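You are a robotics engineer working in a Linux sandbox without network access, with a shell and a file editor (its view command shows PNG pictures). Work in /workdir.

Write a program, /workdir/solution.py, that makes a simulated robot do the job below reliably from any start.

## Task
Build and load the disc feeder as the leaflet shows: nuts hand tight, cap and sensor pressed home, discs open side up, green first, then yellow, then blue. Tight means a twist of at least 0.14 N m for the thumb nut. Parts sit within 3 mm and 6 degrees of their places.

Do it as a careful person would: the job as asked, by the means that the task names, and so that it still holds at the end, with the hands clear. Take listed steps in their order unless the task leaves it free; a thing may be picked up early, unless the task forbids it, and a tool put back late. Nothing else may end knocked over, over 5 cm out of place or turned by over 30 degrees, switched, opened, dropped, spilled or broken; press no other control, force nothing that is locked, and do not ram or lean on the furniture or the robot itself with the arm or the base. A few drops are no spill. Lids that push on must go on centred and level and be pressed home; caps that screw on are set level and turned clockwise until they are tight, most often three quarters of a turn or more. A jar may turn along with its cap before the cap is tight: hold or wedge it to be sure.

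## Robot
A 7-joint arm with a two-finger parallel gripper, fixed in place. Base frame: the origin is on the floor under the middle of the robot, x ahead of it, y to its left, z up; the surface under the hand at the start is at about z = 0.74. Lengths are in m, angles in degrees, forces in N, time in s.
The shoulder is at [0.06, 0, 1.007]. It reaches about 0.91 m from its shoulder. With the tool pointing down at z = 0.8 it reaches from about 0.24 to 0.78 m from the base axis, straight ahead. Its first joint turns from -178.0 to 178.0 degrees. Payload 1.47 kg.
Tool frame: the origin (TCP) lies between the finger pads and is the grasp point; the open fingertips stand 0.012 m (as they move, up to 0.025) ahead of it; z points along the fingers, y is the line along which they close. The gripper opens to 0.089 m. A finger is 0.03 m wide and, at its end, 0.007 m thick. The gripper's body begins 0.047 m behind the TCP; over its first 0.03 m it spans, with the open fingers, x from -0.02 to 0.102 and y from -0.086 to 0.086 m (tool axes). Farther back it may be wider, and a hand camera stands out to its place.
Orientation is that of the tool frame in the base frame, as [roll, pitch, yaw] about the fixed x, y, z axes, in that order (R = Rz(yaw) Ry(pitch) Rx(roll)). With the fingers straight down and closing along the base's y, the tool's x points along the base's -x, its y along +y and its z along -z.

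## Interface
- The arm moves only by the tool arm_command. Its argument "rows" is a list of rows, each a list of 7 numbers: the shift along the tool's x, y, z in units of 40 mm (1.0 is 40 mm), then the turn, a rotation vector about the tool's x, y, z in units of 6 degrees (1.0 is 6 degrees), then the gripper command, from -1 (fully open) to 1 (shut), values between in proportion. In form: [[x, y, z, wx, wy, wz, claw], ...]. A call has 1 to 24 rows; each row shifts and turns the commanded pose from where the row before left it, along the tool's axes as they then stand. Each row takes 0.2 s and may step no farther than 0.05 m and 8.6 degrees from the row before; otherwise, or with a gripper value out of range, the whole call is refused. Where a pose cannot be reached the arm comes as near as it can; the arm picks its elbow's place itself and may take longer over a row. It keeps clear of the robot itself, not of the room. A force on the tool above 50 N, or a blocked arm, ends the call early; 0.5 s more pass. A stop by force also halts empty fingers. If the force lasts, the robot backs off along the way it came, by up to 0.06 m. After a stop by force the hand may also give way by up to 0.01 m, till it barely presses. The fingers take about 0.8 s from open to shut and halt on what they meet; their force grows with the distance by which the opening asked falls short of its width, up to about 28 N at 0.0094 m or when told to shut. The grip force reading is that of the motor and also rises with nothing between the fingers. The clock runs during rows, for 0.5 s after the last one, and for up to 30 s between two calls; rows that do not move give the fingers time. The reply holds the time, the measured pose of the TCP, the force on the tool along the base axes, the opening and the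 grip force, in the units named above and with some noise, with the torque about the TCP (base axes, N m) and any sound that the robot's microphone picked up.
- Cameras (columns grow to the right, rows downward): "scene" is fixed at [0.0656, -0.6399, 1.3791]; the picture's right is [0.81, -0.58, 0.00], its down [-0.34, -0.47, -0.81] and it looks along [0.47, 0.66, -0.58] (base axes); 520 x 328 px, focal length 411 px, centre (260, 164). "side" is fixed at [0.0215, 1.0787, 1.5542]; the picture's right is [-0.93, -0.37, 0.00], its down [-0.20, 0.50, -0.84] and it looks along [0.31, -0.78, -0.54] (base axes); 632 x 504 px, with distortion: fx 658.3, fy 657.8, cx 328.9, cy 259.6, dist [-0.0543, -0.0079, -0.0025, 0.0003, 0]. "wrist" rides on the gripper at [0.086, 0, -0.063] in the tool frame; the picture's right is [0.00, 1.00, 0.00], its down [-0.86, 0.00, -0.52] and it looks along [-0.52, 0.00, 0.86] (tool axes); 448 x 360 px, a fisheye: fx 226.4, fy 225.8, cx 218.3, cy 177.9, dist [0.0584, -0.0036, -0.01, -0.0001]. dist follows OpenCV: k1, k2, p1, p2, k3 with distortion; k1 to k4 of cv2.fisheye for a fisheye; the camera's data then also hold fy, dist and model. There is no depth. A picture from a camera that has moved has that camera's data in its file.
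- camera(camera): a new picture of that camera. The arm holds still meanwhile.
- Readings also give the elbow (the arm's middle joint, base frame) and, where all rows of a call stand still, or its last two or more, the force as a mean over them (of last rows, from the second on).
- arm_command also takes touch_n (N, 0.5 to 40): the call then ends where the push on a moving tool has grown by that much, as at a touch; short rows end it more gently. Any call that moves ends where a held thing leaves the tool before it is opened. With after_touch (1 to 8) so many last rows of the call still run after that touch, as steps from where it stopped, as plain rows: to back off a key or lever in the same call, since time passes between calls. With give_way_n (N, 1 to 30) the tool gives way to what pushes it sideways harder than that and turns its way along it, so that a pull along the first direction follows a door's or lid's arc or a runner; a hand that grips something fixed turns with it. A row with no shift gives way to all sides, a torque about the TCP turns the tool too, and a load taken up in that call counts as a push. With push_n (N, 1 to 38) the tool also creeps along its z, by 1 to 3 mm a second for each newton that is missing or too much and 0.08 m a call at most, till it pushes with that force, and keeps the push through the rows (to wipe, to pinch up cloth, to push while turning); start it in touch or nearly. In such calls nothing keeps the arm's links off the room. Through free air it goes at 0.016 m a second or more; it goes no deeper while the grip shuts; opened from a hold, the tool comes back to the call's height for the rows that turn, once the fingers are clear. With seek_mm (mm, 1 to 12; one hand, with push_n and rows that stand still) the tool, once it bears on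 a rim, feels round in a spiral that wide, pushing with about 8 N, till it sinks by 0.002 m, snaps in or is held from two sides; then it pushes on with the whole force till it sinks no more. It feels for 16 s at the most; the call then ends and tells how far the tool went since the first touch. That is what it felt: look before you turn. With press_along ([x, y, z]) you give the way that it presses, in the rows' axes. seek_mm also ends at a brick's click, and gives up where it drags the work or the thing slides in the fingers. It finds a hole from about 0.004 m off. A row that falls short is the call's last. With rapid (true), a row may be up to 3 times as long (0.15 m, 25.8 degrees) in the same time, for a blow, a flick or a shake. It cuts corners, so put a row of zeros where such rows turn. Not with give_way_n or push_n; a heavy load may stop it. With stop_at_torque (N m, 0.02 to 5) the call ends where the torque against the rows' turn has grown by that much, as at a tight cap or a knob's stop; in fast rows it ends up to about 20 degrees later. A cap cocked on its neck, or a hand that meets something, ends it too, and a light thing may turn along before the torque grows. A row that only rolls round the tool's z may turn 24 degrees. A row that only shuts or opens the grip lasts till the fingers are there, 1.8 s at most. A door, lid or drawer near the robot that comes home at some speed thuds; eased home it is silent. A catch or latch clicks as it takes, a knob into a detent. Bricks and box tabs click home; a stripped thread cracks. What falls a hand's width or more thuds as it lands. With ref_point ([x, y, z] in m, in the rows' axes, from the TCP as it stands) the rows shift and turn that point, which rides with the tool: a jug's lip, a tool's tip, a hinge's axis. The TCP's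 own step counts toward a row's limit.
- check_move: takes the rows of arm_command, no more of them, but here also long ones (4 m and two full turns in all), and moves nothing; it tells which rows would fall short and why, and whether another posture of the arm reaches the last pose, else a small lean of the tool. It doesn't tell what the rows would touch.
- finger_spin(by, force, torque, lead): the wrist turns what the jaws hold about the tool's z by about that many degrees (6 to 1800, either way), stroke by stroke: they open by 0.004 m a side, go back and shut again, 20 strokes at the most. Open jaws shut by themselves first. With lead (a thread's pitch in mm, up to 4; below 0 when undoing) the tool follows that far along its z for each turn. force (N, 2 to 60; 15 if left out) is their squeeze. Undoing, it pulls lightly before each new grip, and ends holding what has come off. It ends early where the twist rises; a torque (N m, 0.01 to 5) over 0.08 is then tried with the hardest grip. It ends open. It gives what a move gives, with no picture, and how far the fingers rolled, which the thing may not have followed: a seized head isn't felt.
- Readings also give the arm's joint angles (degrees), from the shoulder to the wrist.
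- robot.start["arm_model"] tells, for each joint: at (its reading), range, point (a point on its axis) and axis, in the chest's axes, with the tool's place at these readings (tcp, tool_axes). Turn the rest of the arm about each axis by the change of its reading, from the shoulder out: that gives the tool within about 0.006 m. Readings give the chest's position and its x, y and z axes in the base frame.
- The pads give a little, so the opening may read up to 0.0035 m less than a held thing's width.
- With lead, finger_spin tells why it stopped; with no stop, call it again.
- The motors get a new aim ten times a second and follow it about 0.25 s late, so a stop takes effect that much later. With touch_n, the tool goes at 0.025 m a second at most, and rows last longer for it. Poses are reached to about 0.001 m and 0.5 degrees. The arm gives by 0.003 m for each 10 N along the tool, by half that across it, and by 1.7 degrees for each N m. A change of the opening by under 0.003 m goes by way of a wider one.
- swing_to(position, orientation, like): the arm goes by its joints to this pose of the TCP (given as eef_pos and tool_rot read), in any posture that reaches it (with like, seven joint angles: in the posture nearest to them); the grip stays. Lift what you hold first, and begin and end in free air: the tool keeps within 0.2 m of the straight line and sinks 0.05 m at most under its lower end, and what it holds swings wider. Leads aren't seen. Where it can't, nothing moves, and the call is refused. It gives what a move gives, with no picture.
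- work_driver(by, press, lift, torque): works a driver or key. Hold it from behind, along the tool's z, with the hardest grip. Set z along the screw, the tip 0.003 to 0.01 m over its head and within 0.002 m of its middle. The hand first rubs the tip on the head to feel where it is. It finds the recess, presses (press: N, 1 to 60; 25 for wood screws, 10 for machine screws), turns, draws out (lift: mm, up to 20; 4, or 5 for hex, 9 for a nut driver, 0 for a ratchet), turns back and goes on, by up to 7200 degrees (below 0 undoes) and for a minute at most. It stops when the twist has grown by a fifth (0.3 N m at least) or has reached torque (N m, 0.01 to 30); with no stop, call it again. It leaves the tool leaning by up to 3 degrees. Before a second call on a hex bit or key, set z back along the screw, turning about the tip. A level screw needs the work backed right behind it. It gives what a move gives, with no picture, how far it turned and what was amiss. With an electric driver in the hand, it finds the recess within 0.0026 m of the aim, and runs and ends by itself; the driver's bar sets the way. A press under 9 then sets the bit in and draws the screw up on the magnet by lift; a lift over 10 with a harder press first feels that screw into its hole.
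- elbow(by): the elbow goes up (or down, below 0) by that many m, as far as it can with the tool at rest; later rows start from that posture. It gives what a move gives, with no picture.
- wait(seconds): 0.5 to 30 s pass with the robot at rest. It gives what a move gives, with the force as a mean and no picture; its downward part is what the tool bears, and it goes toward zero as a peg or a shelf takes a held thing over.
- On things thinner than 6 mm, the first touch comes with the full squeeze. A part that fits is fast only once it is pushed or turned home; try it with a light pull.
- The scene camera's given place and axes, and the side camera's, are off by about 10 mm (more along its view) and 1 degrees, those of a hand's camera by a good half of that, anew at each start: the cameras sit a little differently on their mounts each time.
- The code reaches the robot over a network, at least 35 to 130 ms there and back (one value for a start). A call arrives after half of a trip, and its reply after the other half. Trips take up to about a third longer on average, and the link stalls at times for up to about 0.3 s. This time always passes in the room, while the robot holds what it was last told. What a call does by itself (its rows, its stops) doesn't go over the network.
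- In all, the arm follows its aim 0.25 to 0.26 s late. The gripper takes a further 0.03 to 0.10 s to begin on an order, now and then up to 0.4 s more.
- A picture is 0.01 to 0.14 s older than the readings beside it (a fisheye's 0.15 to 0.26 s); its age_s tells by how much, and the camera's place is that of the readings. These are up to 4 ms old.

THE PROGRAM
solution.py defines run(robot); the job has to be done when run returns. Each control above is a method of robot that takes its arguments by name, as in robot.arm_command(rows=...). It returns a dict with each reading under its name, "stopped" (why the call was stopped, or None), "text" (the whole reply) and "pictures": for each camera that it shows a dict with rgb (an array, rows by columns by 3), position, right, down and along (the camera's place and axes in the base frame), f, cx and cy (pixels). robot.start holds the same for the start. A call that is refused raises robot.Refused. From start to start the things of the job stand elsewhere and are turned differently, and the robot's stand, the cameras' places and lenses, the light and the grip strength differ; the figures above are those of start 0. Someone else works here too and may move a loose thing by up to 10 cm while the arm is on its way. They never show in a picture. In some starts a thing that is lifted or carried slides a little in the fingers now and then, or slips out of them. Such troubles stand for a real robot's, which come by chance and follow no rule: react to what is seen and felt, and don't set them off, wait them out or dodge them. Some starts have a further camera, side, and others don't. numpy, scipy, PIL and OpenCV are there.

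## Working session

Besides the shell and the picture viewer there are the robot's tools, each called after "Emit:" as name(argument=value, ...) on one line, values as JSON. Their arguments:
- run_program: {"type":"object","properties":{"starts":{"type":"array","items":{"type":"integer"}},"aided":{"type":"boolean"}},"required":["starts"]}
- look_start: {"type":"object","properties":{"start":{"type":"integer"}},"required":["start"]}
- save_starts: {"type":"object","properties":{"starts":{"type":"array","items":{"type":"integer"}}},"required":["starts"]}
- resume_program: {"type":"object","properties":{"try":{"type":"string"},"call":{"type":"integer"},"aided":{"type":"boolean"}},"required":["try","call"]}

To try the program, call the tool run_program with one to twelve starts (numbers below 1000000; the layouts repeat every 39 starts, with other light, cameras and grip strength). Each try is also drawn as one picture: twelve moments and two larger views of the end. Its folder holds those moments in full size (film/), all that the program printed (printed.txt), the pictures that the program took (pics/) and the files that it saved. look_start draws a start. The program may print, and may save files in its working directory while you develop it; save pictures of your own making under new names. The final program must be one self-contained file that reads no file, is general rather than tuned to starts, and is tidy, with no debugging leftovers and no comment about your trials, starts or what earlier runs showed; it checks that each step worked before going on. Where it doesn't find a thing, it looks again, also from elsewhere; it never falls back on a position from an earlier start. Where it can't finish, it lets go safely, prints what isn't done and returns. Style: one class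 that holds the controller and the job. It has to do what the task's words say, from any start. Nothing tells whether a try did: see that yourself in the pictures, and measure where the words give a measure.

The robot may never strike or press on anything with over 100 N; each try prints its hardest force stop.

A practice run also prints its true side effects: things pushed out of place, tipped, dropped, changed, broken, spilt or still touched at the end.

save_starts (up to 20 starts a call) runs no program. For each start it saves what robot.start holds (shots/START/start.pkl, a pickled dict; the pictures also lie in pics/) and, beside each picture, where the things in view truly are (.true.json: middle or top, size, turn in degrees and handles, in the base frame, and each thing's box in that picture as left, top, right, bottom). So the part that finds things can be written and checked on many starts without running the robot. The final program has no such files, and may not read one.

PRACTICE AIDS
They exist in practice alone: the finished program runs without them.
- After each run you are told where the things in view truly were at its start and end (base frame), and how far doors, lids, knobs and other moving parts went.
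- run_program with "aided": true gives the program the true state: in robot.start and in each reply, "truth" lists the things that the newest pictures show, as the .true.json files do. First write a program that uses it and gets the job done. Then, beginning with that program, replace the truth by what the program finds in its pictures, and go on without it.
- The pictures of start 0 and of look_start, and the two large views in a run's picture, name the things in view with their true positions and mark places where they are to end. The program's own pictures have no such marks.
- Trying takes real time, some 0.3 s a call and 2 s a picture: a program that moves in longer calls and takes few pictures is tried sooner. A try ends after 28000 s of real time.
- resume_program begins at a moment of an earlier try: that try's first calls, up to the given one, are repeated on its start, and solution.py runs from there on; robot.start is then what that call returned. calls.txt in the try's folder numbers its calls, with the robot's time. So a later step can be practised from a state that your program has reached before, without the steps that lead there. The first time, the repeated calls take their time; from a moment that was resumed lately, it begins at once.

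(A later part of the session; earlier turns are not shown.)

```bash
cd /workdir && cat dev/src/3_vision.py dev/src/4_search.py dev/src/5_plan.py
```

```text
# --------------------------------------------------------------------------------------------- vision

MOUNT = frame((86.2, 0, -63.5), (0, 0, 90)) @ frame(turn=(-31.15, 0, 0))
MOUNT_SLACK = np.array([6, 6, 6, 0.8, 0.8, 0.8])


def make_view(picture, tool, gap):
    """A picture with what is needed to project into it. A hand camera's pose follows from the tool's."""
    axes = Rotation.from_matrix(np.c_[picture['right'], picture['down'], picture['along']])
    return SimpleNamespace(
        image=cv2.GaussianBlur(np.asarray(picture['rgb'], np.float32), (0, 0), 0.5), tool=tool, gap=gap,
        pose=frame(1000 * np.array(picture['position']), axes.as_rotvec(degrees=True)),
        focal=np.array([picture['f'], picture.get('fy', picture['f'])]),
        centre=np.array([picture['cx'], picture['cy']]), dist=picture.get('dist', np.zeros(4)),
        fisheye=picture.get('model') == 'fisheye')


def project(view, points):
    """The pixels of points given in the camera's frame, and which of them lie in the picture."""
    radial = np.hypot(points[..., 0], points[..., 1]) + 1e-9
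    angle = np.minimum(np.arctan2(radial, points[..., 2]), 1.3)
    ray = angle if view.fisheye else np.tan(angle)
    bend = 0
    for factor in view.dist[3::-1] if view.fisheye else view.dist[1::-1]:
        bend = (bend + float(factor)) * ray * ray
    pixels = points[..., :2] * (ray * (1 + bend) / radial)[..., None] * view.focal + view.centre
    height, width = view.image.shape[:2]
    x, y = pixels[..., 0], pixels[..., 1]
    inside = (x > 3) & (x < width - 4) & (y > 3) & (y < (300 if view.fisheye else height - 4))
    return pixels, inside & (angle < (1.05 if view.fisheye else 0.75))


def sample(view, pixels):
    grid = pixels.reshape(len(pixels), -1, 2).astype(np.float32)
    return cv2.remap(view.image, grid, None, cv2.INTER_CUBIC).reshape(*pixels.shape[:-1], 3)


def in_sight(view, points, screens):
    """Which points (base frame) are hidden neither by the fingers nor by the screens (model, pose)."""
    eye, seen = view.pose[:3, 3], np.ones(len(points), bool)
    for model, pose in screens + ([] if view.tool is None else [(fingers(view.gap), view.tool)]):
        ray = eye - points
        share = np.clip(((pose[:3, 3] - points) * ray).sum(1) / (ray * ray).sum(1), 0, 1)
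        near = seen & (np.linalg.norm(points + ray * share[:, None] - pose[:3, 3], axis=1) < model.reach + 2)
        if near.any():
            back = inverse(pose)
            seen[near] = ~hides(model, apply(back, points[near]), apply(back, eye), margin=1.0)
    return seen


def match_edges(view, model, pose, screens, reach):
    """Looks for the model's visible edges in the picture, up to reach pixels to either side.

    Returns the edge points (camera frame), their normals in the picture, how far along these the edge
    was found, and its contrast.
    """
    to_camera = inverse(view.pose) @ pose
    eye = inverse(to_camera)[:3, 3]
    edges = outline_from(model, eye)
    points = apply(to_camera, edges[:, :3])
    pixels, inside = project(view, points)
    along = project(view, points + edges[:, 3:] @ to_camera[:3, :3].T)[0] - pixels
    scale = np.linalg.norm(along, axis=1)
    keep = np.flatnonzero(inside & (scale > 0.25 * view.focal[0] / np.linalg.norm(points, axis=1)))
    keep = keep[~hides(model, edges[keep, :3], eye)]
    keep = keep[in_sight(view, apply(pose, edges[keep, :3]), screens)]
    if len(keep) < 6:
        return None
    points, pixels, along = points[keep], pixels[keep], along[keep] / scale[keep, None]
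    normal = along[:, ::-1] * (-1, 1)

    pairs = cKDTree(pixels).query_pairs(3.0, output_type='ndarray')
    pairs = np.vstack([pairs, pairs[:, ::-1]])
    aside = np.abs(((pixels[pairs[:, 1]] - pixels[pairs[:, 0]]) * normal[pairs[:, 0]]).sum(1))
    crowded = np.zeros(len(keep), bool)
    crowded[pairs[(aside > 0.7) & (aside < 2.3), 0]] = True

    steps = np.arange(-reach - 1, reach + 1.01, 0.5)
    grid = (pixels[:, None, None] + normal[:, None, None] * steps[:, None, None]
            + along[:, None, None] * np.array([-1, 0, 1])[:, None])
    strip = sample(view, grid)
    profile, steps = strip.mean(2), steps[2:-2]
    slope = np.linalg.norm(profile[:, 2:] - profile[:, :-2], axis=2)
    lengthwise = np.linalg.norm(strip[:, 2:-2, 2] - strip[:, 2:-2, 0], axis=2)
    before, here, after = slope[:, :-2], slope[:, 1:-1], slope[:, 2:]
    peaks = np.maximum(here - 0.6 * lengthwise, 0) * ((here > before) & (here >= after))
    best = np.arange(len(keep)), np.argmax(peaks * np.exp(-(steps / reach) ** 2), axis=1)
    bend = np.minimum(before[best] - 2 * here[best] + after[best], -1e-6)
    offset = steps[best[1]] + np.clip(0.25 * (before[best] - after[best]) / bend, -0.5, 0.5)
    weight = np.minimum(scale[keep], 1.5) * np.where(crowded, 0.1, 1)
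    return SimpleNamespace(points=points, normal=normal, offset=offset, contrast=peaks[best], weight=weight)


def fit(model, start, views, slack, screens=(), reaches=(4, 2.5, 1.5, 1.5), mount_slack=None):
    """Moves a model from start until its edges lie on those in the views.

    slack tells how far it may be off along and about its own axes. With mount_slack the hand camera's
    place on the hand is fitted too, and the views are corrected. Returns the pose and the share of the
    visible edges that were found.
    """
    stiffness = np.diag(1 / np.r_[slack, np.full(6, 1e-4) if mount_slack is None else mount_slack] ** 2)
    full_contrast = 8 if model.clear else 25
    cameras = [view.pose for view in views]
    change, pose, support = np.zeros(12), start, 0.0
    for reach in reaches:
        slopes, offsets, weights, sharps = [], [], [], []
        for view in views:
            found = match_edges(view, model, pose, list(screens), reach)
            if found is None:
                continue
            pixels = project(view, found.points)[0]
            pull = np.stack([((project(view, found.points + 0.1 * axis)[0] - pixels) * found.normal).sum(1) * 10
                             for axis in np.eye(3)], axis=1)
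            to_model = inverse(pose) @ view.pose
            local = pull @ to_model[:3, :3].T
            slopes.append(np.c_[local, np.radians(np.cross(apply(to_model, found.points), local)),
                                -pull, -np.radians(np.cross(found.points, pull))])
            offsets.append(found.offset)
            weights.append(found.weight)
            sharps.append(np.clip(found.contrast / full_contrast, 0, 1))
        if not slopes:
            return start, 0.0
        slope, offset, weight, sharp = map(np.concatenate, (slopes, offsets, weights, sharps))
        step = np.zeros(12)
        for _ in range(8):
            miss = offset - slope @ step
            trust = weight * sharp ** 2 / (1 + (4 * miss / reach) ** 2)
            step = np.linalg.solve(slope.T @ (slope * trust[:, None]) + stiffness,
                                   slope.T @ (trust * offset) - stiffness @ change)
        change += step
        pose = start @ frame(change[:3], change[3:6])
        support = np.average(np.minimum(2 * sharp, 1) * np.exp(-(miss / 0.7) ** 2), weights=weight)
        if mount_slack is not None:
            for view, camera in zip(views, cameras):
                view.pose = camera @ frame(change[6:9], change[9:])
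    return pose, support


def lay_flat(view, plane, grid, screens):
    """The picture as it lies on a level plane: log colours, edge directions and a weight for each cell."""
    camera = inverse(plane) @ view.pose
    points = np.dstack([grid, np.zeros(grid.shape[:2], np.float32)]) - camera[:3, 3].astype(np.float32)
    pixels, inside = project(view, points @ camera[:3, :3].astype(np.float32))
    coarse = apply(plane, (points[::4, ::4] + camera[:3, 3]).reshape(-1, 3))
    free = in_sight(view, coarse, screens).reshape(points[::4, ::4].shape[:2]).astype(np.uint8)
    inside &= cv2.resize(cv2.erode(free, None), inside.shape[::-1], interpolation=cv2.INTER_NEAREST) > 0
    colour = np.log(cv2.remap(view.image, pixels.astype(np.float32), None, cv2.INTER_LINEAR) + 10)
    slope = (cv2.Sobel(colour, -1, 1, 0) + 1j * cv2.Sobel(colour, -1, 0, 1)) / 8
    return colour, slope, inside * (1e2 * camera[2, 3] / (points ** 2).sum(2)) ** 3


def search(model, height, views, window, size, yaws=(0,), paint=None, screens=(), cell=2.0, count=1):
    """Finds a model that stands on the window's plane, within size of its origin, by its top face.

    The views are laid flat at the height of that face, where they agree on it, and compared with its
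    outline and with the paint (a function that rates log colours). Returns the best (score, pose).
    """
    rim = int((np.abs(np.r_[model.low[:2], model.high[:2]]).max() * 1.2 + 12) / cell)
    xs, ys = (cell * np.arange(-int(s / cell) - rim, int(s / cell) + rim + 1, dtype=np.float32) for s in size)
    grid = np.dstack(np.meshgrid(xs, ys))
    faint = 0.012 if model.clear else 0.03
    edge_map, paint_map, total = 0, 0, np.full(grid.shape[:2], 1e-6)
    for view in views:
        colour, slope, weight = lay_flat(view, window @ frame((0, 0, height)), grid, list(screens))
        edge_map = edge_map + weight * (slope * slope).sum(2) / ((np.abs(slope) ** 2).sum(2) + faint ** 2)
        paint_map = paint_map + weight * (paint(colour) if paint else 0)
        total += weight
    padded = [fft.next_fast_len(n) for n in total.shape]
    edge_map, paint_map = (fft.fft2((m / total).astype(np.complex64), padded) for m in (edge_map, paint_map))

    edges = outline_from(model, np.array([0, 0, 1e4]))
    edges = edges[(np.abs(edges[:, 5]) < 0.1) & (np.abs(edges[:, 2] - height + 2) < 10.5) & (edges[:, 2] > 1)]
    edges = edges[~hides(model, edges[:, :3], np.array([0, 0, 1e4]))]
    spots = np.mgrid[-rim:rim + 0.1:0.5, -rim:rim + 0.1:0.5].reshape(2, -1).T * cell
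    depth = gap_to(model, np.c_[spots, np.full(len(spots), 1.0)])
    face, border = spots[depth < -0.9], spots[(depth > 2) & (depth < 7)]

    def correlate(spectrum, points, values, turn):
        place = (points[:, 0] + 1j * points[:, 1]) * turn / cell
        template = np.zeros(padded, np.complex64)
        np.add.at(template, (np.round(place.imag).astype(int), np.round(place.real).astype(int)), values)
        return fft.ifft2(spectrum * np.conj(fft.fft2(template))).real[rim:len(ys) - rim, rim:len(xs) - rim]

    best, best_yaw = -1.0, 0.0
    for yaw in yaws:
        turn = np.exp(1j * np.radians(yaw))
        score = correlate(edge_map, edges, -((edges[:, 3] + 1j * edges[:, 4]) * turn) ** 2 / len(edges), turn)
        if paint:
            values = np.r_[np.full(len(face), 1 / len(face)), np.full(len(border), -0.7 / len(border))]
            score = np.sqrt(np.maximum(score, 0) * np.maximum(correlate(paint_map, np.r_[face, border], values, turn), 0))
        best, best_yaw = np.maximum(best, score), np.where(score > best, yaw, best_yaw)
    found, grid = [], grid[rim:-rim, rim:-rim]
    for _ in range(count):
        peak = np.unravel_index(best.argmax(), best.shape)
        found.append((float(best[peak]), window @ level(*grid[peak], 0, best_yaw[peak])))
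        best[np.linalg.norm(grid - grid[peak], axis=2) < model.high[:2].min() * 1.5] = -1
    return found


def calibrate(views, guess):
    """Finds the feeder in the hand camera's views and corrects that camera's place on the hand.

    Returns the feeder's pose and the share of its edges that were found.
    """
    marks = np.array([[x, y, 20] for x in (-140, 140) for y in (-60, 60)])
    sightings = []
    for view in views:
        score, pose = search(FEEDER, 17, [view], guess, (60, 60), np.arange(-10, 11, 2), cell=2.5)[0]
        if score > 0.35:
            pose, support = fit(FEEDER, pose, [view], (5, 5, 8, 1, 1, 2), reaches=(6, 4, 3, 2, 1.5))
            if support > 0.45:
                sightings.append((view, apply(inverse(view.pose) @ pose, marks)))
    if len(sightings) < 3:
        return guess, 0.0

    def misses(change):
        feeder, mount = guess @ level(*change[:4]), frame(change[4:7], change[7:])
        return np.concatenate([change[4:] / MOUNT_SLACK] + [
            (project(view, apply(inverse(view.pose @ mount) @ feeder, marks))[0] - project(view, seen)[0]).ravel()
            for view, seen in sightings])

    change = least_squares(misses, np.zeros(10), loss='soft_l1').x
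    for view in views:
        view.pose = view.pose @ frame(change[4:7], change[7:])
    return fit(FEEDER, guess @ level(*change[:4]), views, (5, 5, 5, 0.05, 0.05, 1), reaches=(3, 2, 1.5, 1.5),
               mount_slack=MOUNT_SLACK)


# ---------------------------------------------------------------------------------------------- parts

def kind(model, top, period, paint, grips, goal, entry, least=0.22):
    """A part.

    top is the height it is searched at and period the turn after which it looks the same (0: round).
    paint is its colour relative to the bench, as the mean and spread of (brightness, red - green,
    blue - green) in logarithms. A grip is (x, y, yaw, width, height of the fingertips). goal is its
    place on the feeder, and entry how far above that it first meets the feeder.
    """
    if not period:
        grips = [(x * np.cos(np.radians(yaw)), x * np.sin(np.radians(yaw)), yaw, width, height)
                 for x, _, _, width, height in grips for yaw in range(0, 180, 15)]
    return SimpleNamespace(model=model, top=top, period=period, paint=paint, grips=grips, goal=level(*goal),
                           entry=entry, least=least)


def nut(y):
    return kind(NUT, 12, 0, ((-0.1, 0.04, -0.29), (0.8, 0.12, 0.16)), [(0, 0, 0, 22, 2.5)], (STUD_X, y, 57), 8)


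def disc(paint, layer):
    return kind(DISC, 24, 0, paint, [(0, 0, 0, 40, 11)], (STUD_X, 0, 14 + 24 * layer), 114 - 24 * layer)


PARTS = {
    'pusher': kind(PUSHER, 24, 360, ((0.45, -0.06, 0.11), (0.25, 0.12, 0.12)), [(0, 0, 0, 42, 11)],
                   (-1.9, 0, 14), 27, least=0.28),
    'cylinder': kind(CYLINDER, 20, 360, ((-0.9, -0.11, 0.22), (0.55, 0.2, 0.25)), [(-7.2, 0, 0, 21, 4)],
                     (POST_X + 56.5, 0, 30), 18, least=0.12),
    'sensor': kind(SENSOR, 34, 180, ((-0.3, 0.52, -0.37), (0.7, 0.25, 0.38)),
                   [(0, 0, 0, 20, 13), (0, 0, 90, 32, 13)], (125.1, 46.17, 14), 8),
    'bridge': kind(BRIDGE, 16, 180, ((-0.35, -0.42, 0.5), (0.6, 0.22, 0.22)), [(0, 0, 90, 58, 3)],
                   (STUD_X, 0, 41), 24),
    'cap': kind(CAP, 14, 0, ((0.1, 0.02, -0.8), (0.6, 0.14, 0.38)), [(6, 0, 0, 16, 3), (-6, 0, 0, 16, 3)],
                (POST_X, 0, 46), 10),
    'first nut': nut(-STUD_Y),
    'second nut': nut(STUD_Y),
    'tube': kind(TUBE, 80, 0, None, [(0, 0, 0, 50, 48)], (STUD_X, 0, 47), 10, least=0.17),
    'green disc': disc(((-0.3, -0.6, -0.22), (0.6, 0.33, 0.27)), 0),
    'yellow disc': disc(((0.08, 0.09, -0.55), (0.6, 0.14, 0.33)), 1),
    'blue disc': disc(((-0.26, -0.35, 0.58), (0.6, 0.25, 0.25)), 2),
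}
PAPER = ((0.1, -0.03, 0.13), (0.6, 0.12, 0.13))


def painter(bench, paint):
    """A function that rates log colours by how like the paint they are."""
    if paint is None:
        return None
    mix = np.array([[1 / 3, 1, 0], [1 / 3, -1, -1], [1 / 3, 0, 1]], np.float32)
    mean, spread = np.float32(paint[0] + bench @ mix), np.float32(paint[1])
    return lambda colour: np.exp(-(((colour @ mix - mean) / spread) ** 2).sum(-1))


def colours(view, points, screens=()):
    """The log colours of those points (base frame) that the view shows."""
    pixels, inside = project(view, apply(inverse(view.pose), points))
    inside &= in_sight(view, points, list(screens))
    return np.log(np.maximum(sample(view, pixels), 0) + 10)[inside]


def lens_side(views, sensor):
    """The sensor's long side with the dark window: -1 or 1 along its y, or 0 if no view tells."""
    votes = []
    for view in views:
        eye = apply(inverse(sensor), view.pose[:3, 3])
        side = np.sign(eye[1])
        sharpness = (abs(eye[1]) - 10) / (eye @ eye) * view.focal[0]
        window, casing = (colours(view, apply(sensor, [(x, 10 * side, z) for x in (-8, -7, 7, 8) for z in heights]))
                          for heights in ((15, 18, 21), (5, 6, 30, 31)))
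        if sharpness > 0.3 and len(window) >= 6 and len(casing) >= 8:
            darker = np.median(casing[:, 0]) - np.median(window[:, 0])
            votes.append(side * sharpness * np.clip(darker - 0.25, -0.25, 0.25))
    return int(np.sign(sum(votes))) if abs(sum(votes)) > 0.04 else 0


# ------------------------------------------------------------------------------------------------ arm

SHOULDER = np.array([60, 0, 1007.0])
OPEN = 88.8


def hand(position, yaw, tilt=0.0):
    """The tool pointing down with its camera toward yaw, and its fingers tilted that way."""
    return level(*position, yaw) @ frame(turn=(180, 0, 0)) @ frame(turn=(0, tilt, 0))


def azimuth(position):
    return np.degrees(np.arctan2(position[1] - SHOULDER[1], position[0] - SHOULDER[0]))


def radius_of(position):
    return np.hypot(position[0] - SHOULDER[0], position[1] - SHOULDER[1])


def twist_of(tool):
    """The turn of the wrist: 0 with the camera on the side away from the robot."""
    return wrap(np.degrees(np.arctan2(tool[0, 1], -tool[1, 1])) - azimuth(tool[:3, 3]))


def stretch(tool):
    """The distance from the shoulder to the wrist."""
    x, y, z = apply(inverse(tool), SHOULDER)
    return np.hypot(np.hypot(x, y) - 76, z + 247)


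def in_reach(tool):
    radius = radius_of(tool[:3, 3])
    return stretch(tool) < 640 and radius > 180 and abs(twist_of(tool)) < np.clip(radius / 3, 60, 140)


def grip_pose(grip, flip, tilt):
    """The tool's pose in the frame of the part that it grips."""
    x, y, yaw, width, height = grip
    corner = 15 if tilt >= 0 else -15
    return (level(x, y, height, yaw + flip) @ hand((corner * (abs(tilt) / 45 - 1), 0, 0), 0, tilt)
            @ frame((corner, 0, -fingertip(width))))


def skin(model, spacing):
    """Points all over the model's solids."""
    points = []
    for part in model.solids:
        cube = np.stack(np.meshgrid(*[np.linspace(-1, 1, int(2 * h / spacing) + 2) for h in part.half]), -1)
        cube = cube.reshape(-1, 3)[np.abs(cube).max(-1).ravel() == 1]
        if part.is_round:
            cube[:, :2] /= np.maximum(np.hypot(cube[:, 0], cube[:, 1]), 1)[:, None]
        points.append(apply(part.pose, cube * part.half))
    return np.vstack(points)


BODY = np.vstack([skin(shape([block(-20, 102, -86, 86, -77, -47)]), 14),
                  skin(shape([block(-42, 115, -70, 70, -150, -77), peg(0, 0, 60, -290, -150)]), 30)])


def hull(gap):
    return np.vstack([skin(fingers(gap), 5), BODY])


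def clearance(points, things, limit=30.0):
    """The least distance from the points to the things (model, pose), up to limit."""
    for model, pose in things:
        local = apply(inverse(pose), points)
        local = local[((local > model.low - limit) & (local < model.high + limit)).all(1)]
        if len(local):
            limit = min(limit, gap_to(model, local).min())
    return limit


def line(start, end, step=40.0):
    """Poses, a row apart, straight from start to end."""
    change = inverse(start) @ end
    count = int(max(np.linalg.norm(change[:3, 3]) / step, np.linalg.norm(turn_of(change)) / 7.5)) + 1
    return [start @ frame(change[:3, 3] * share, turn_of(change) * share)
            for share in np.arange(1, count + 1) / count]


def arc(start, end, pull):
    """Poses close together that lead round the robot's axis, pulled in on the way."""
    def polar(tool):
        position, twist = tool[:3, 3], twist_of(tool)
        lean = turn_of(inverse(hand(position, azimuth(position) + twist)) @ tool)
        return np.r_[azimuth(position), radius_of(position), twist, lean]

    first, last, poses = polar(start), polar(end), []
    count = int(np.abs((last - first) / (1, 10, 3, 3, 3, 3)).max() + abs(pull) / 4) + 2
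    for share in np.linspace(0, 1, count):
        angle, radius, twist, *lean = first + (last - first) * share
        position = apply(level(*SHOULDER[:2], 0, angle), (radius - pull * np.sin(np.pi * share), 0, 0))
        poses.append(hand(position, angle + twist) @ frame(turn=lean))
    return poses


def thin_out(poses, step):
    """Fewer poses along the same way, a row apart."""
    kept = [poses[0]]
    for pose, following in zip(poses[1:], poses[2:] + [None]):
        if following is None or len(line(kept[-1], following, step)) > 1:
            kept += line(kept[-1], pose, step)
    return kept[1:]


def skyline(things, floor, margin):
    """A function that gives the greatest height within the margin round each point."""
    cell, heights = 4, np.full((600, 600), floor, np.float32)
    for model, pose in things:
        points = apply(pose, skin(model, 3.5))
        np.maximum.at(heights, tuple(np.clip(points[:, :2] / cell + 300, 0, 599).astype(int).T), points[:, 2])
    heights = cv2.dilate(heights, cv2.getStructuringElement(cv2.MORPH_ELLIPSE, (2 * (margin // cell) + 1,) * 2))
    return lambda points: heights[tuple(np.clip(points[:, :2] / cell + 300, 0, 599).astype(int).T)]
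```

```bash
cd /workdir && cat dev/src/6_job.py dev/debug.py dev/build.sh dev/sum.sh dev/show.py
```

```text
# ------------------------------------------------------------------------------------------------ job

class Assembler:
    """Controls the arm and does the job."""

    def __init__(self, robot):
        self.robot = robot
        self.reading = robot.start
        self.aim = self.tool
        self.opening = OPEN
        self.mount = MOUNT
        self.feeder = None
        self.bench = None
        self.furniture = []
        self.places = {}
        self.fitted = []
        self.held = None
        self.in_hand = None

    # Moving

    @property
    def tool(self):
        turn = Rotation.from_euler('xyz', self.reading['tool_rot'], degrees=True).as_rotvec(degrees=True)
        return frame(1000 * np.array(self.reading['eef_pos']), turn)

    @property
    def gap(self):
        return 1000 * self.reading['finger_gap']

    def move(self, poses, **options):
        """Sends the tool through the poses, a row each. Returns why it stopped early, if it did."""
        claw = float(np.clip(1 - 2 * self.opening / OPEN, -1, 1))
        for first in range(0, len(poses), 24):
            batch = [self.aim] + poses[first:first + 24]
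            steps = [inverse(a) @ b for a, b in zip(batch, batch[1:])]
            rows = [np.r_[step[:3, 3] / 40, turn_of(step) / 6, claw].round(6).tolist() for step in steps]
            self.reading = self.robot.arm_command(rows=rows, **options)
            stopped = self.reading['stopped']
            self.aim = self.tool if stopped or 'push_n' in options else batch[-1]
            if stopped:
                return stopped
        return None

    def set_fingers(self, opening):
        self.opening = min(opening, OPEN)
        self.move([self.aim] * 3)

    def align(self, pose, like=None):
        """Goes to a pose by the joints, which is more exact than going there by rows."""
        angles = Rotation.from_matrix(pose[:3, :3]).as_euler('xyz', degrees=True)
        try:
            self.reading = self.robot.swing_to(position=(pose[:3, 3] / 1000).tolist(), orientation=angles.tolist(),
                                               like=like or self.reading['joint angles'])
            self.aim = self.tool if self.reading['stopped'] else pose
        except self.robot.Refused:
            self.move(line(self.aim, pose, 10))

    def rise(self, height):
        return self.move(line(self.aim, raised(self.aim, height), 12))

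    def things(self, but=None):
        """All that stands on the bench, as (model, pose)."""
        parts = [(PARTS[name].model, pose) for name, pose in self.places.items() if name not in (but, self.held)]
        return self.furniture + parts

    def travel(self, end, lowest=95):
        """Goes to a pose over and round everything. What it holds it carries low, lest it fall far."""
        points = hull(self.gap)
        if self.held:
            points, lowest = np.vstack([points, apply(self.in_hand, skin(PARTS[self.held].model, 6))]), 0
        floor, best = self.feeder[2, 3], (np.inf, None)
        top_near = skyline(self.things(), floor + lowest, 16)
        for pull in (0, 50, -50, 100, -100, 170, 250):
            way = arc(self.aim, end, pull)
            heights = np.array([(top_near(spots) - spots[:, 2]).max() + 10
                                for spots in (apply(pose, points) for pose in way)])
            along = np.cumsum([0] + [distance(a, b) + 2 for a, b in zip(way, way[1:])])
            if not self.held:
                heights = np.maximum(heights, np.interp(along, along[[0, -1]], [self.aim[2, 3], end[2, 3]]))
            heights[[0, -1]] = np.maximum(heights[[0, -1]], [self.aim[2, 3], end[2, 3]])
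            heights = (heights - 1.5 * np.abs(along[:, None] - along)).max(1)
            way = [raised(pose, height) for pose, height in zip(way, heights)]
            cost = np.sum(np.diff(along) * (1 + (heights[1:] - floor) / 40)) + np.abs(np.diff(heights)).sum()
            if cost < best[0] and all(stretch(pose) < 647 and radius_of(pose[:3, 3]) > 175 for pose in way):
                best = cost, way
        if best[1] is None:
            raise RuntimeError('there is no clear way for the hand')
        step = 28 if self.held else 42
        way = line(self.aim, best[1][0], step) + thin_out(best[1], step) + line(best[1][-1], end, 15)
        if self.move(way):
            raise LookupError(self.reading['stopped'])

    # Looking

    def look(self):
        self.reading = self.robot.wait(seconds=0.5)
        view = make_view(self.robot.camera(camera='wrist')['pictures']['wrist'], self.tool, self.gap)
        view.pose = view.tool @ self.mount
        return view

    def look_from(self, eye, tilt):
        """A view from as near to this point as the arm reaches."""
        pose = hand(eye, azimuth(eye), tilt) @ frame(-MOUNT[:3, 3])
        inward = level(0, 0, 0, azimuth(eye))[:3, 0] * -10
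        while stretch(pose) > 630 and radius_of(pose[:3, 3]) > 300:
            pose = frame(inward) @ pose
        while radius_of(pose[:3, 3]) < 200:
            pose = frame(-inward) @ pose
        self.travel(pose)
        return self.look()

    def spot_feeder(self, views):
        window = level(350, 0, 740)
        found = [search(FEEDER, 17, [view], window, (450, 650), np.arange(0, 360, 3), cell=3.5)[0] for view in views]
        return sorted(found, key=lambda sighting: -sighting[0])

    def survey(self):
        return [self.look_from(apply(self.feeder, (x, y, 390)), tilt)
                for side, y, tilt in ((1, 30, 8), (-1, 120, 36)) for x in side * np.arange(-360, 361, 180)]

    def explore(self):
        """Finds the feeder, the furniture and the parts, and calibrates the hand camera."""
        pictures = self.robot.start['pictures']
        views = [make_view(picture, self.tool if name == 'wrist' else None, self.gap)
                 for name, picture in pictures.items()]
        self.feeder = self.spot_feeder(views)[0][1]
        self.rise(max(1090 - self.aim[2, 3], 0))
        start = self.aim[:3, 3]
        self.align(hand(start, azimuth(start)), like=[azimuth(start), 0, 0, 100, 0, 80, 0])
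        views = self.survey()
        self.feeder, support = calibrate(views, self.feeder)
        self.mount = inverse(views[0].tool) @ views[0].pose
        ring = [(x, y, 0) for x in range(-200, 201, 8) for y in range(-130, 131, 8) if abs(x) > 170 or abs(y) > 95]
        self.bench = np.median(np.vstack([colours(view, apply(self.feeder, ring)) for view in views]), axis=0)
        self.find_furniture(views)
        close = []
        for x, twist, tilt, away in ((0, -90, 0, 240), (-40, 0, 20, 220), (50, 0, -5, 230), (0, 90, 0, 240)):
            middle = apply(self.feeder, (x, -20, 20))
            self.travel(hand(middle, azimuth(middle) + twist, tilt) @ frame(-apply(MOUNT, (0, 0, away))))
            close.append(self.look())
        self.feeder, support = calibrate(views + close, self.feeder)
        self.mount = inverse(views[0].tool) @ views[0].pose
        if support < 0.4:
            raise RuntimeError('the feeder was not found')
        self.find_furniture(views)
        for name in sorted(PARTS, key=lambda name: PARTS[name].model in (NUT, TUBE)):
            self.locate(name, views, self.feeder @ level(0, 30, 0), (540, 340))

    def find_furniture(self, views):
        feet = search(LEAFLET_FOOT, 2, views, self.feeder @ level(0, 230, 0), (280, 180), np.arange(-36, 37, 2),
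                      painter(self.bench, PAPER), cell=3, count=5)
        pose, support = max((fit(LEAFLET, foot @ level(0, 96.5, 0), views, (20, 10, 0.1, 0.1, 0.1, 2),
                                 reaches=(8, 5, 3, 2)) for _, foot in feet), key=lambda result: result[1])
        self.furniture = [(LEAFLET, pose)] if support > 0.3 else []
        for model, count in ((DEEP_TRAY, 1), (TRAY, 3)):
            for score, pose in search(model, model.high[2], views, self.feeder, (620, 240), np.arange(-90, 90, 2.5),
                                      screens=self.furniture[:1], cell=4, count=count):
                if score > 0.77 and all(distance(pose, other) > 150 for _, other in self.furniture):
                    self.furniture.append((model, fit(model, pose, views, (5, 5, 0.1, 0.1, 0.1, 2),
                                                      reaches=(4, 3))[0]))
        self.furniture.append((FEEDER, self.feeder))

    def floor_at(self, pose):
        """The height of the bench or tray under a pose."""
        for model, tray_pose in self.furniture:
            if model in (TRAY, DEEP_TRAY) and (np.abs(apply(inverse(tray_pose), pose[:3, 3])) < model.high)[:2].all():
                return self.feeder[2, 3] + 4
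        return self.feeder[2, 3]

    def locate(self, name, views, around, size):
        """Searches the views for a part near a pose and notes its place. Returns whether it was found."""
        part, others = PARTS[name], self.things(but=name)
        window = self.feeder @ level(*apply(inverse(self.feeder), around[:3, 3])[:2], 2)
        found = []
        for score, pose in search(part.model, part.top, views, window, size, np.arange(0, part.period or 1, 4),
                                  painter(self.bench, part.paint), self.furniture[:1], count=4):
            core = apply(pose, [(0, 0, 9)])
            if score < 0.28 or clearance(core, [(m, p) for m, p in others if m is not FEEDER]) < 3:
                continue
            pose = raised(pose, self.floor_at(pose) - pose[2, 3])
            pose, support = max((fit(part.model, pose @ level(0, 0, 0, turn), views, (3, 3, 0.5, 0.1, 0.1, 3), others,
                                     reaches=(3, 2, 1.5)) for turn in ((-2, 0, 2) if part.period else (0,))),
                                key=lambda result: result[1])
            found.append((score * support, pose))
        self.note('locate', name, np.array([rating for rating, _ in found]))
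        rating, pose = max(found, key=lambda result: result[0], default=(0, None))
        if rating < part.least:
            return False
        if part.model is SENSOR:
            side = lens_side(views, pose)
            self.note('lens', side)
            if side > 0 or side == 0 and name in self.places and abs(yaw_of(inverse(self.places[name]) @ pose)) > 90:
                pose = pose @ level(0, 0, 0, 180)
        self.places[name] = pose
        return True

    def note(self, *words):
        pass

    # Handling

    def goal_turns(self, name):
        part = PARTS[name]
        return range(0, 360, 15) if not part.period else (0, 180) if part.model is BRIDGE else (0,)

    def rate(self, tool, width, name, spare):
        """How well the hand fits at a pose with its fingers opened by spare; None if it doesn't."""
        if not (in_reach(tool) and in_reach(raised(tool, 40))):
            return None
        room = clearance(apply(tool, hull(width + spare)), self.things(but=name), 8)
        return None if room < 1.5 else room - abs(twist_of(tool)) / 30 - max(stretch(tool) - 620, 0) / 10

    def plan_grip(self, name):
        """Chooses how to grip a part: (pose on the part, width, spare opening, its pose on the feeder)."""
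        part, place = PARTS[name], self.places[name]
        for tilt in (0, 12, 22, 30, 38, 46, 54, -15, -30):
            options = []
            for grip in part.grips:
                for flip in (0, 180):
                    hold, width = grip_pose(grip, flip, tilt), grip[3]
                    for spare in (22, 14, 8):
                        rating = self.rate(place @ hold, width, name, spare)
                        if rating is not None:
                            options.append((rating + spare / 3, hold, width, spare))
            for _, hold, width, spare in sorted(options, key=lambda option: -option[0]):
                goal = self.plan_goal(name, hold, width) if tilt == 0 else None
                if tilt or goal is not None:
                    return hold, width, spare, goal
        raise RuntimeError(f'the hand has no room to grip the {name}')

    def plan_goal(self, name, hold, width):
        """The part's pose on the feeder that suits this grip best, or None."""
        part, options = PARTS[name], []
        for turn in self.goal_turns(name):
            goal = self.feeder @ part.goal @ level(0, 0, 0, turn)
            if part.model is DISC:
                goal = raised(goal, part.entry - 9)
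            rating = self.rate(goal @ hold, width, name, 8)
            if rating is not None:
                options.append((rating, goal))
        return max(options, key=lambda option: option[0], default=(0, None))[1]

    def find(self, name):
        """Searches for a part that isn't where it was: first near there, then all over the bench."""
        self.opening = OPEN
        if name in self.places:
            last = self.places[name]
            middle = last[:3, 3]
            around = level(*middle[:2], self.feeder[2, 3], azimuth(middle))
            views = []
            for x, y in ((0, 0), (-40, 120), (-40, -120)):
                views.append(self.look_from(apply(around, (x, y, 300)), 25))
                if len(views) != 2 and self.locate(name, views, last, (140, 140)):
                    return
        if not self.locate(name, self.survey(), self.feeder @ level(0, 30, 0), (560, 360)):
            self.note(f'the {name} was not found')
            return True

    def pick(self, name):
        """Grips a part and lifts it. Returns where it is to go on the feeder, or None for a tilted grip."""
        part = PARTS[name]
        hold, width, spare, goal = self.plan_grip(name)
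        hover = self.places[name] @ hold
        if part.model is SENSOR and goal is not None:
            sides = [self.places[name] @ grip_pose(part.grips[1], flip, 0) for flip in (0, 180)]
            hover = min(sides, key=lambda pose: abs(twist_of(pose)))
        self.opening = OPEN
        self.travel(raised(hover, part.model.high[2] + 50))
        views = [self.look()]
        if not self.locate(name, views, self.places[name], (16, 16)):
            raise LookupError(f'the {name} has moved')
        hold, width, spare, goal = self.plan_grip(name)
        self.opening = min(width + spare, OPEN)
        tip_height = apply(hold, [(x, 0, fingertip(width)) for x in (-15, 15)])[:, 2].min()
        above = part.model.high[2] - tip_height + 10
        self.travel(raised(self.places[name] @ hold, above), lowest=0)
        views.append(self.look())
        pose, support = fit(part.model, self.places[name], views, (2, 2, 0.5, 0.3, 0.3, 2), self.things(but=name))
        latest = fit(part.model, pose, views[1:], np.full(6, 0.01), self.things(but=name), reaches=(1.5,))[1]
        self.note('refit', support, latest, (inverse(self.places[name]) @ pose)[:3, 3])
        if latest < 0.25:
            raise LookupError(f'the {name} has moved')
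        self.places[name] = pose
        target = pose @ hold
        self.align(raised(target, above))
        self.move(line(self.aim, target, 8), touch_n=6)
        self.set_fingers(width - 12)
        self.held, self.in_hand, self.width = name, inverse(self.tool) @ pose, width
        self.note('in hand', self.in_hand[:3, 3], 'plan', inverse(hold)[:3, 3])
        self.in_hand = frame((self.in_hand[0, 3], 0, self.in_hand[2, 3]), turn_of(inverse(hold)))
        self.look()
        if self.rise(8):
            raise LookupError(self.reading['stopped'])
        return goal

    def park(self, name):
        """Sets the held part down on a tray, where the hand can grip it upright."""
        part, hold, options = PARTS[name], inverse(self.in_hand), []
        points = np.vstack([apply(hold, hull(self.width + 10)), skin(part.model, 8)])
        outward = twist_of(hold) + azimuth(hold[:3, 3])
        for tray_pose in [pose for model, pose in self.furniture if model is TRAY]:
            others = [(model, pose) for model, pose in self.things() if pose is not tray_pose]
            margin = np.hypot(*part.model.high[:2]) + 25
            for x in np.linspace(margin - 100, 100 - margin, 3):
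                for y in np.linspace(margin - 140, 140 - margin, 7):
                    spot = apply(tray_pose, (x, y, 4))
                    for twist in (0, -40, 40):
                        place = level(*spot, azimuth(spot) + twist - outward)
                        if 280 < radius_of(spot) < 660 and in_reach(place @ hold):
                            room = clearance(apply(place, points), others, 45)
                            options.append((room - distance(place, self.aim) / 40 - abs(twist) / 20, room, place))
        _, room, place = max(options, key=lambda option: option[0], default=(0, 0, None))
        if room < 5:
            raise RuntimeError(f'there is no room to set the {name} down')
        self.travel(raised(place, 25) @ hold)
        self.check_hold()
        self.move(line(self.aim, raised(place, -4) @ inverse(self.in_hand), 4), touch_n=3)
        self.places[name] = raised(self.tool @ self.in_hand, place[2, 3] - (self.tool @ self.in_hand)[2, 3])
        self.set_fingers(self.width + 14)
        self.held = None
        self.rise(part.model.high[2] + 15)

    def check_hold(self):
        """Measures how the held part lies in the fingers now."""
        view, others = self.look(), self.things()
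        if abs(self.gap - self.width) > 4:
            raise LookupError(f'the {self.held} is not in the fingers')
        model, axes = PARTS[self.held].model, np.abs(self.in_hand[:3, :3].T)
        rolls = model is CYLINDER
        results = [fit(model, view.tool @ self.in_hand, [view], np.r_[axes @ (0.7, 0.4, 0.5), 0.4, 0.4, 0.4], others,
                       reaches=(3, 1.5, 1.5))]
        pads = frame((0, 0, fingertip(self.width) - 7))
        slack = np.r_[axes @ (3, 0.4, 3), axes @ (6 if rolls else 0.5, 5, 0.5)]
        for x in (-4, 0, 4):
            for z in (0, 4, 8):
                for pitch in (-9, 0, 9):
                    for roll in (-10, 0, 10) if rolls else (0,):
                        start = view.tool @ pads @ frame((x, 0, z), (roll, pitch, 0)) @ inverse(pads) @ self.in_hand
                        results.append(fit(model, start, [view], slack, others, reaches=(7, 4, 2.5, 1.5)))
        loose = max(results[1:], key=lambda result: result[1])
        pose, support = loose if loose[1] > results[0][1] + 0.08 else results[0]
        for p, q in (results[0], loose):
            self.note('hold', q, (inverse(view.tool) @ p)[:3, 3] - self.in_hand[:3, 3], turn_of(inverse(view.tool) @ p @ inverse(self.in_hand)), '<' if p is pose else '')
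        self.in_hand = inverse(view.tool) @ pose

    def put(self, name, goal):
        part = PARTS[name]
        entry = 9 if part.model is DISC else part.entry
        self.travel(raised(goal, entry + 16) @ inverse(self.in_hand))
        self.check_hold()
        seat = goal @ inverse(self.in_hand)
        self.align(raised(seat, entry + 3))
        self.note('aligned', (self.tool - raised(seat, entry + 3))[:3, 3])
        if part.model is DISC:
            self.move(line(self.aim, seat, 4), touch_n=5)
        else:
            self.move([self.aim] * (6 + entry // 2), push_n=6, press_along=(-self.aim[2, :3]).tolist())
        self.note('off seat', (self.tool - seat)[:3, 3])
        if part.model is NUT:
            for _ in range(3):
                self.reading = self.robot.finger_spin(by=1440, force=25, torque=0.2, lead=1.0)
                self.aim = self.tool
                self.note('off seat', (self.tool - seat)[:3, 3])
                if self.reading['stopped']:
                    break
        elif self.tool[2, 3] - seat[2, 3] > 1.5 or part.model in (SENSOR, CAP) and 'snap' not in self.reading['text']:
            self.move([self.aim] * 6, push_n=25 if part.model in (SENSOR, CAP) else 10, seek_mm=3,
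                      press_along=(-self.aim[2, :3]).tolist())
            self.note('off seat', (self.tool - seat)[:3, 3], self.reading['tool_rot'], self.reading.get('heard'))
        self.set_fingers(self.width + 9)
        self.held, self.places[name] = None, self.feeder @ part.goal
        self.fitted.append(name)
        self.rise(30)
        self.opening = OPEN
        self.rise(20)
        pose, support = fit(part.model, self.places[name], [self.look()], (0.3, 0.3, 3, 1, 1, 1), self.things(but=name))
        self.note('placed', name, support, (inverse(self.places[name]) @ pose)[:3, 3])

    def work(self):
        self.explore()
        for name in PARTS:
            for _ in range(6):
                try:
                    goal = self.pick(name)
                    if goal is None:
                        self.park(name)
                    else:
                        self.put(name, goal)
                        break
                except LookupError as trouble:
                    self.note(trouble)
                    if self.held:
                        self.places[name] = self.tool @ self.in_hand
                    self.held = None
                    if self.find(name):
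                        del self.places[name]
                        break
        self.rise(80)


def run(robot):
    Assembler(robot).work()

# ---- dev tail
import pickle as _pk, time as _time, traceback as _tb, sys as _sys
np.set_printoptions(precision=2, suppress=True, linewidth=220)
_V = []; _LOG = open('log.txt', 'w') if __name__ != 'sol' else None
def _log(*w):
    print(*[('%.2f' % x if isinstance(x, (float, np.floating)) else x) for x in w], file=_LOG, flush=True)
def _note(self, *w): _log('  #', *w)
Assembler.note = _note
def _wrap_robot(robot):
    class R:
        Refused = robot.Refused; start = robot.start; n = 0
        def __getattr__(s, k):
            f = getattr(robot, k)
            def g(**a):
                R.n += 1; who = _sys._getframe(1); chain = []
                while who and len(chain) < 3: chain.append(who.f_code.co_name); who = who.f_back
                try: r = f(**a)
                except robot.Refused as e: _log(R.n, k, 'REFUSED', e); raise
                if k not in ('camera', 'wait', 'check_move'):
                    _log(R.n, '<'.join(c for c in chain if c != 'move'), len(a.get('rows', [])) or '', {x: y for x, y in a.items() if x not in ('rows', 'position', 'orientation', 'like')} or '',
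                         np.round(np.array(r['eef_pos']) * 1e3, 1), 'F', np.array(r['contact_force']), 'gap %.1f' % (r['finger_gap'] * 1e3), ('STOP ' + r['stopped']) if r['stopped'] else '',
                         *[l for l in r['text'].split('\n') if 'sound' in l.lower() or 'heard' in l.lower()])
                return r
            return g
    return R()
_look = Assembler.look
def _look2(self):
    v = _look(self); v.number = len(_V)
    _V.append(dict(view=SimpleNamespace(**dict(vars(v), image=np.clip(v.image + .5, 0, 255).astype(np.uint8))), who=_sys._getframe(1).f_code.co_name, held=self.held, in_hand=self.in_hand, places=dict(self.places), feeder=self.feeder, bench=self.bench, fitted=list(self.fitted),
                   furniture=[([k for k, m in globals().items() if m is a and k.isupper()][0], p) for a, p in self.furniture], truth=self.reading.get('truth')))
    _log('  view', v.number, _V[-1]['who']); return v
Assembler.look = _look2
_run = run
def run(robot):
    t = _time.process_time()
    try: _run(_wrap_robot(robot))
    except Exception: _log(_tb.format_exc()); print(_tb.format_exc()[-600:])
    finally: _pk.dump(_V, open('views.pkl', 'wb')); _log('cpu', _time.process_time() - t)
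#!/bin/sh
cd /workdir; cat dev/src/[0-9]_*.py > dev/sol.py
if [ "$1" = dev ]; then cat dev/sol.py dev/debug.py > solution.py; fi
#!/bin/sh
# short account of runs: sum.sh 013
for d in /workdir/runs/$1*; do echo "== $(basename $d) $(tail -1 $d/log.txt)"; grep "STOP\|REFUSED\|Error\|moved\|not found\|not in the\|heard: [^s]" $d/log.txt | grep -v "rose to the torque\|it sank and bears" | sed 's/; the commanded.*//;s/ F \[[^]]*\]//' | cut -c1-170; done
# usage: show.py RUN view numbers... ; overlays held part, places and feeder
from data import *
import sol
def views(run):
    f=glob.glob('/workdir/runs/%s*/views.pkl'%run)[0];R=pickle.load(open(f,'rb'))
    for r in R: r['view'].image=r['view'].image.astype(np.float32);r['furniture']=[(getattr(sol,k),p) for k,p in r['furniture']]
    return R
if __name__=='__main__':
    R=views(sys.argv[1]);ims=[];a=[x for x in sys.argv[2:] if x[0]!='-'];raw='-r' in sys.argv;full='-f' in sys.argv
    for k in map(int,a):
        r=R[k];v=r['view'];n=R[min(k+1,len(R)-1)]
        it=[(PARTS[m].model,p) for m,p in n['places'].items() if m!=r['held']]+[(FEEDER,r['feeder'])]
        if r['held']: it=[(PARTS[r['held']].model,v.tool@(n['in_hand'] if n['held']==r['held'] else r['in_hand']))]+it
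        im=draw(v,[] if raw else it,2 if full else 3);ims.append(im[:640] if full else im[390:930,360:960])
    mont(ims,2 if full else 3,1,'tmp/a.png',a)
```

```bash
cd /workdir && ls runs | tail -20 && cat dev/data.py dev/mont.py && dev/sum.sh 013
```

```text
009_start12
009_start14
009_start17
009_start18
009_start27
009_start31
009_start34
009_start37
009_start7
009_start9
010_start1
010_start10
011_start0
012_start0
013_start1
013_start3
013_start4
013_start5
013_start6
013_start8
import sys,pickle,glob;sys.path.insert(0,'/workdir/dev')
from sol import *
from mont import mont
np.set_printoptions(precision=2,suppress=True,linewidth=220)
M0=np.eye(4);M0[:3,:3]=Rotation.from_euler('xyz',[-31.15,0,90],degrees=True).as_matrix();M0[:3,3]=[86.2,0,-63.5]
def files(): return sorted(glob.glob('/workdir/runs/*/survey.pkl'),key=lambda f:int(f.split('start')[1].split('/')[0]))
def load(f,mount=M0):
    d=pickle.load(open(f,'rb'));V=[]
    for p in d['views']:
        v=make_view(p,p['tool'],p['gap']);v.pose=p['tool']@mount;V.append(v)
    return int(f.split('start')[1].split('/')[0]),d,V
def draw(v,items,S=3,box=None,screens=[]):
    im=cv2.resize(np.clip(v.image[:,:,::-1]*1.2,0,255).astype(np.uint8),None,fx=S,fy=S,interpolation=cv2.INTER_CUBIC);A=[]
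    for m,T in items:
        f=match_edges(v,m,T,list(screens),1.5)
        if f is None: continue
        uv=project(v,f.points)[0];A.append(uv)
        for q,w,o,c in zip(uv,f.weight,f.offset,f.contrast): 
            x,y=np.round((q+0.5)*S-0.5).astype(int);im[y:y+1+(S>2),x:x+1+(S>2)]=(0,255,0) if abs(o)<0.6 and c>4 else (0,0,255)
    if box and A:
        uv=A[0];c=((uv.max(0)+uv.min(0))/2*S).astype(int);x0=max(0,c[0]-box//2);y0=max(0,c[1]-box//2);im=im[y0:y0+box,x0:x0+box]
    return im
KIND={'pusher block':(PUSHER,23.6),'air cylinder':(CYLINDER,23.8),'magazine bridge':(BRIDGE,16),'magazine tube':(TUBE,80),'test disc':(DISC,24),'light sensor':(SENSOR,34),'thumb nut':(NUT,12),'pivot cap':(CAP,14)}
def truths(d):
    out=[]
    for t in d['start']['truth']:
        if t['name'] in KIND: out.append((t['name'],level(t['centre'][0]*1e3,t['centre'][1]*1e3,t['foot_top_z'][0]*1e3,t['yaw'])))
    return out
def calibrated():
    C=pickle.load(open('/workdir/tmp/cal.pkl','rb'))
    for f in files():
        st=int(f.split('start')[1].split('/')[0])
        if st in C: yield (*load(f,C[st][1]),C[st][0])
import sys,cv2,numpy as np
def mont(files,cols,scale=1,out='tmp/m.png',labels=None):
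    ims=[cv2.imread(f) if isinstance(f,str) else f for f in files]
    h=max(i.shape[0] for i in ims);w=max(i.shape[1] for i in ims)
    rows=(len(ims)+cols-1)//cols
    H,W=int(h*scale),int(w*scale)
    M=np.zeros((H*rows,W*cols,3),np.uint8)
    for k,i in enumerate(ims):
        j=cv2.resize(i,None,fx=scale,fy=scale,interpolation=cv2.INTER_CUBIC if scale>=1 else cv2.INTER_AREA)
        j=j[:H,:W].copy()
        if labels: cv2.putText(j,str(labels[k]),(4,16),0,0.55,(0,255,255),1,cv2.LINE_AA)
        M[(k//cols)*H:(k//cols)*H+j.shape[0],(k%cols)*W:(k%cols)*W+j.shape[1]]=j
    cv2.imwrite(out,M)
if __name__=='__main__':
    mont(sys.argv[4:],int(sys.argv[2]),float(sys.argv[3]),sys.argv[1],[f.split('/')[-1][:-4] if 'shots' not in f else f.split('/')[1] for f in sys.argv[4:]])
== 013_start1 cpu 60.38
  # the pusher has moved
    raise RuntimeError('there is no clear way for the hand')
RuntimeError: there is no clear way for the hand
== 013_start3 cpu 85.52
  # the cylinder has moved
  # the cylinder has moved
  # the cylinder has moved
  # the cylinder has moved
  # the cylinder has moved
  # the cylinder has moved
  # the cap has moved
  # the cap has moved
  # the cap has moved
  # the cap has moved
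  # the cap has moved
  # the cap has moved
  # the second nut has moved
  # the second nut has moved
  # the second nut has moved
  # the second nut has moved
  # the second nut has moved
  # the second nut has moved
  # the tube is not in the fingers
  # the tube has moved
  # the tube has moved
  # the tube has moved
  # the tube has moved
  # the tube has moved
365 set_fingers<put 3  [471.  411.4 892.9] gap 48.8  heard: thud
== 013_start4 cpu 76.23
198 park<work 8 {'touch_n': 3} [422.1 533.4 775.2] gap 21.6 STOP stopped in row 8: the force on the tool changed by as much as was asked
265 set_fingers<put 3  [192.2 522.7 894.9] gap 48.8  heard: thud
== 013_start5 cpu 81.26
59 travel<put 7  [323.  416.7 831.6] gap 30.0 STOP stopped in row 7: the held thing left the tool
  # the pusher was not found
231 travel<put 22  [582.7 344.5 856.4] gap 10.4 STOP stopped in row 11: the held thing left the tool
  # the second nut has moved
355 set_fingers<put 3  [365.  375.8 895.7] gap 48.9  heard: thud
372 travel<put 20  [286.3 386.9 883.4] gap 27.9 STOP stopped in row 16: the held thing left the tool
  # the blue disc was not found
== 013_start6 cpu 66.41
177 put<work<run  {'by': 1440, 'force': 25, 'torque': 0.2, 'lead': 1.0} [478.3 194.6 830.1] gap 11.7 STOP the grip shut on nothing
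247 set_fingers<put 3  [506.7 234.5 894.6] gap 48.9  heard: thud
== 013_start8 cpu 99.48
  # the pusher has moved
182 put<work<run  {'by': 1440, 'force': 25, 'torque': 0.2, 'lead': 1.0} [439.6 304.2 837.2] gap 0.1 STOP the grip shut on nothing
221 swing_to REFUSED it found no way there; nothing moved
224 put<work<run  {'by': 1440, 'force': 25, 'torque': 0.2, 'lead': 1.0} [518.2 254.4 786.2] gap 0.2 STOP the grip shut on nothing
  # the tube has moved
  # the tube has moved
  # the tube has moved
  # the tube has moved
  # the tube has moved
  # the tube has moved
  # the green disc has moved
  # the green disc was not found
  # the yellow disc has moved
  # the yellow disc was not found
  # the blue disc has moved
  # the blue disc was not found
```

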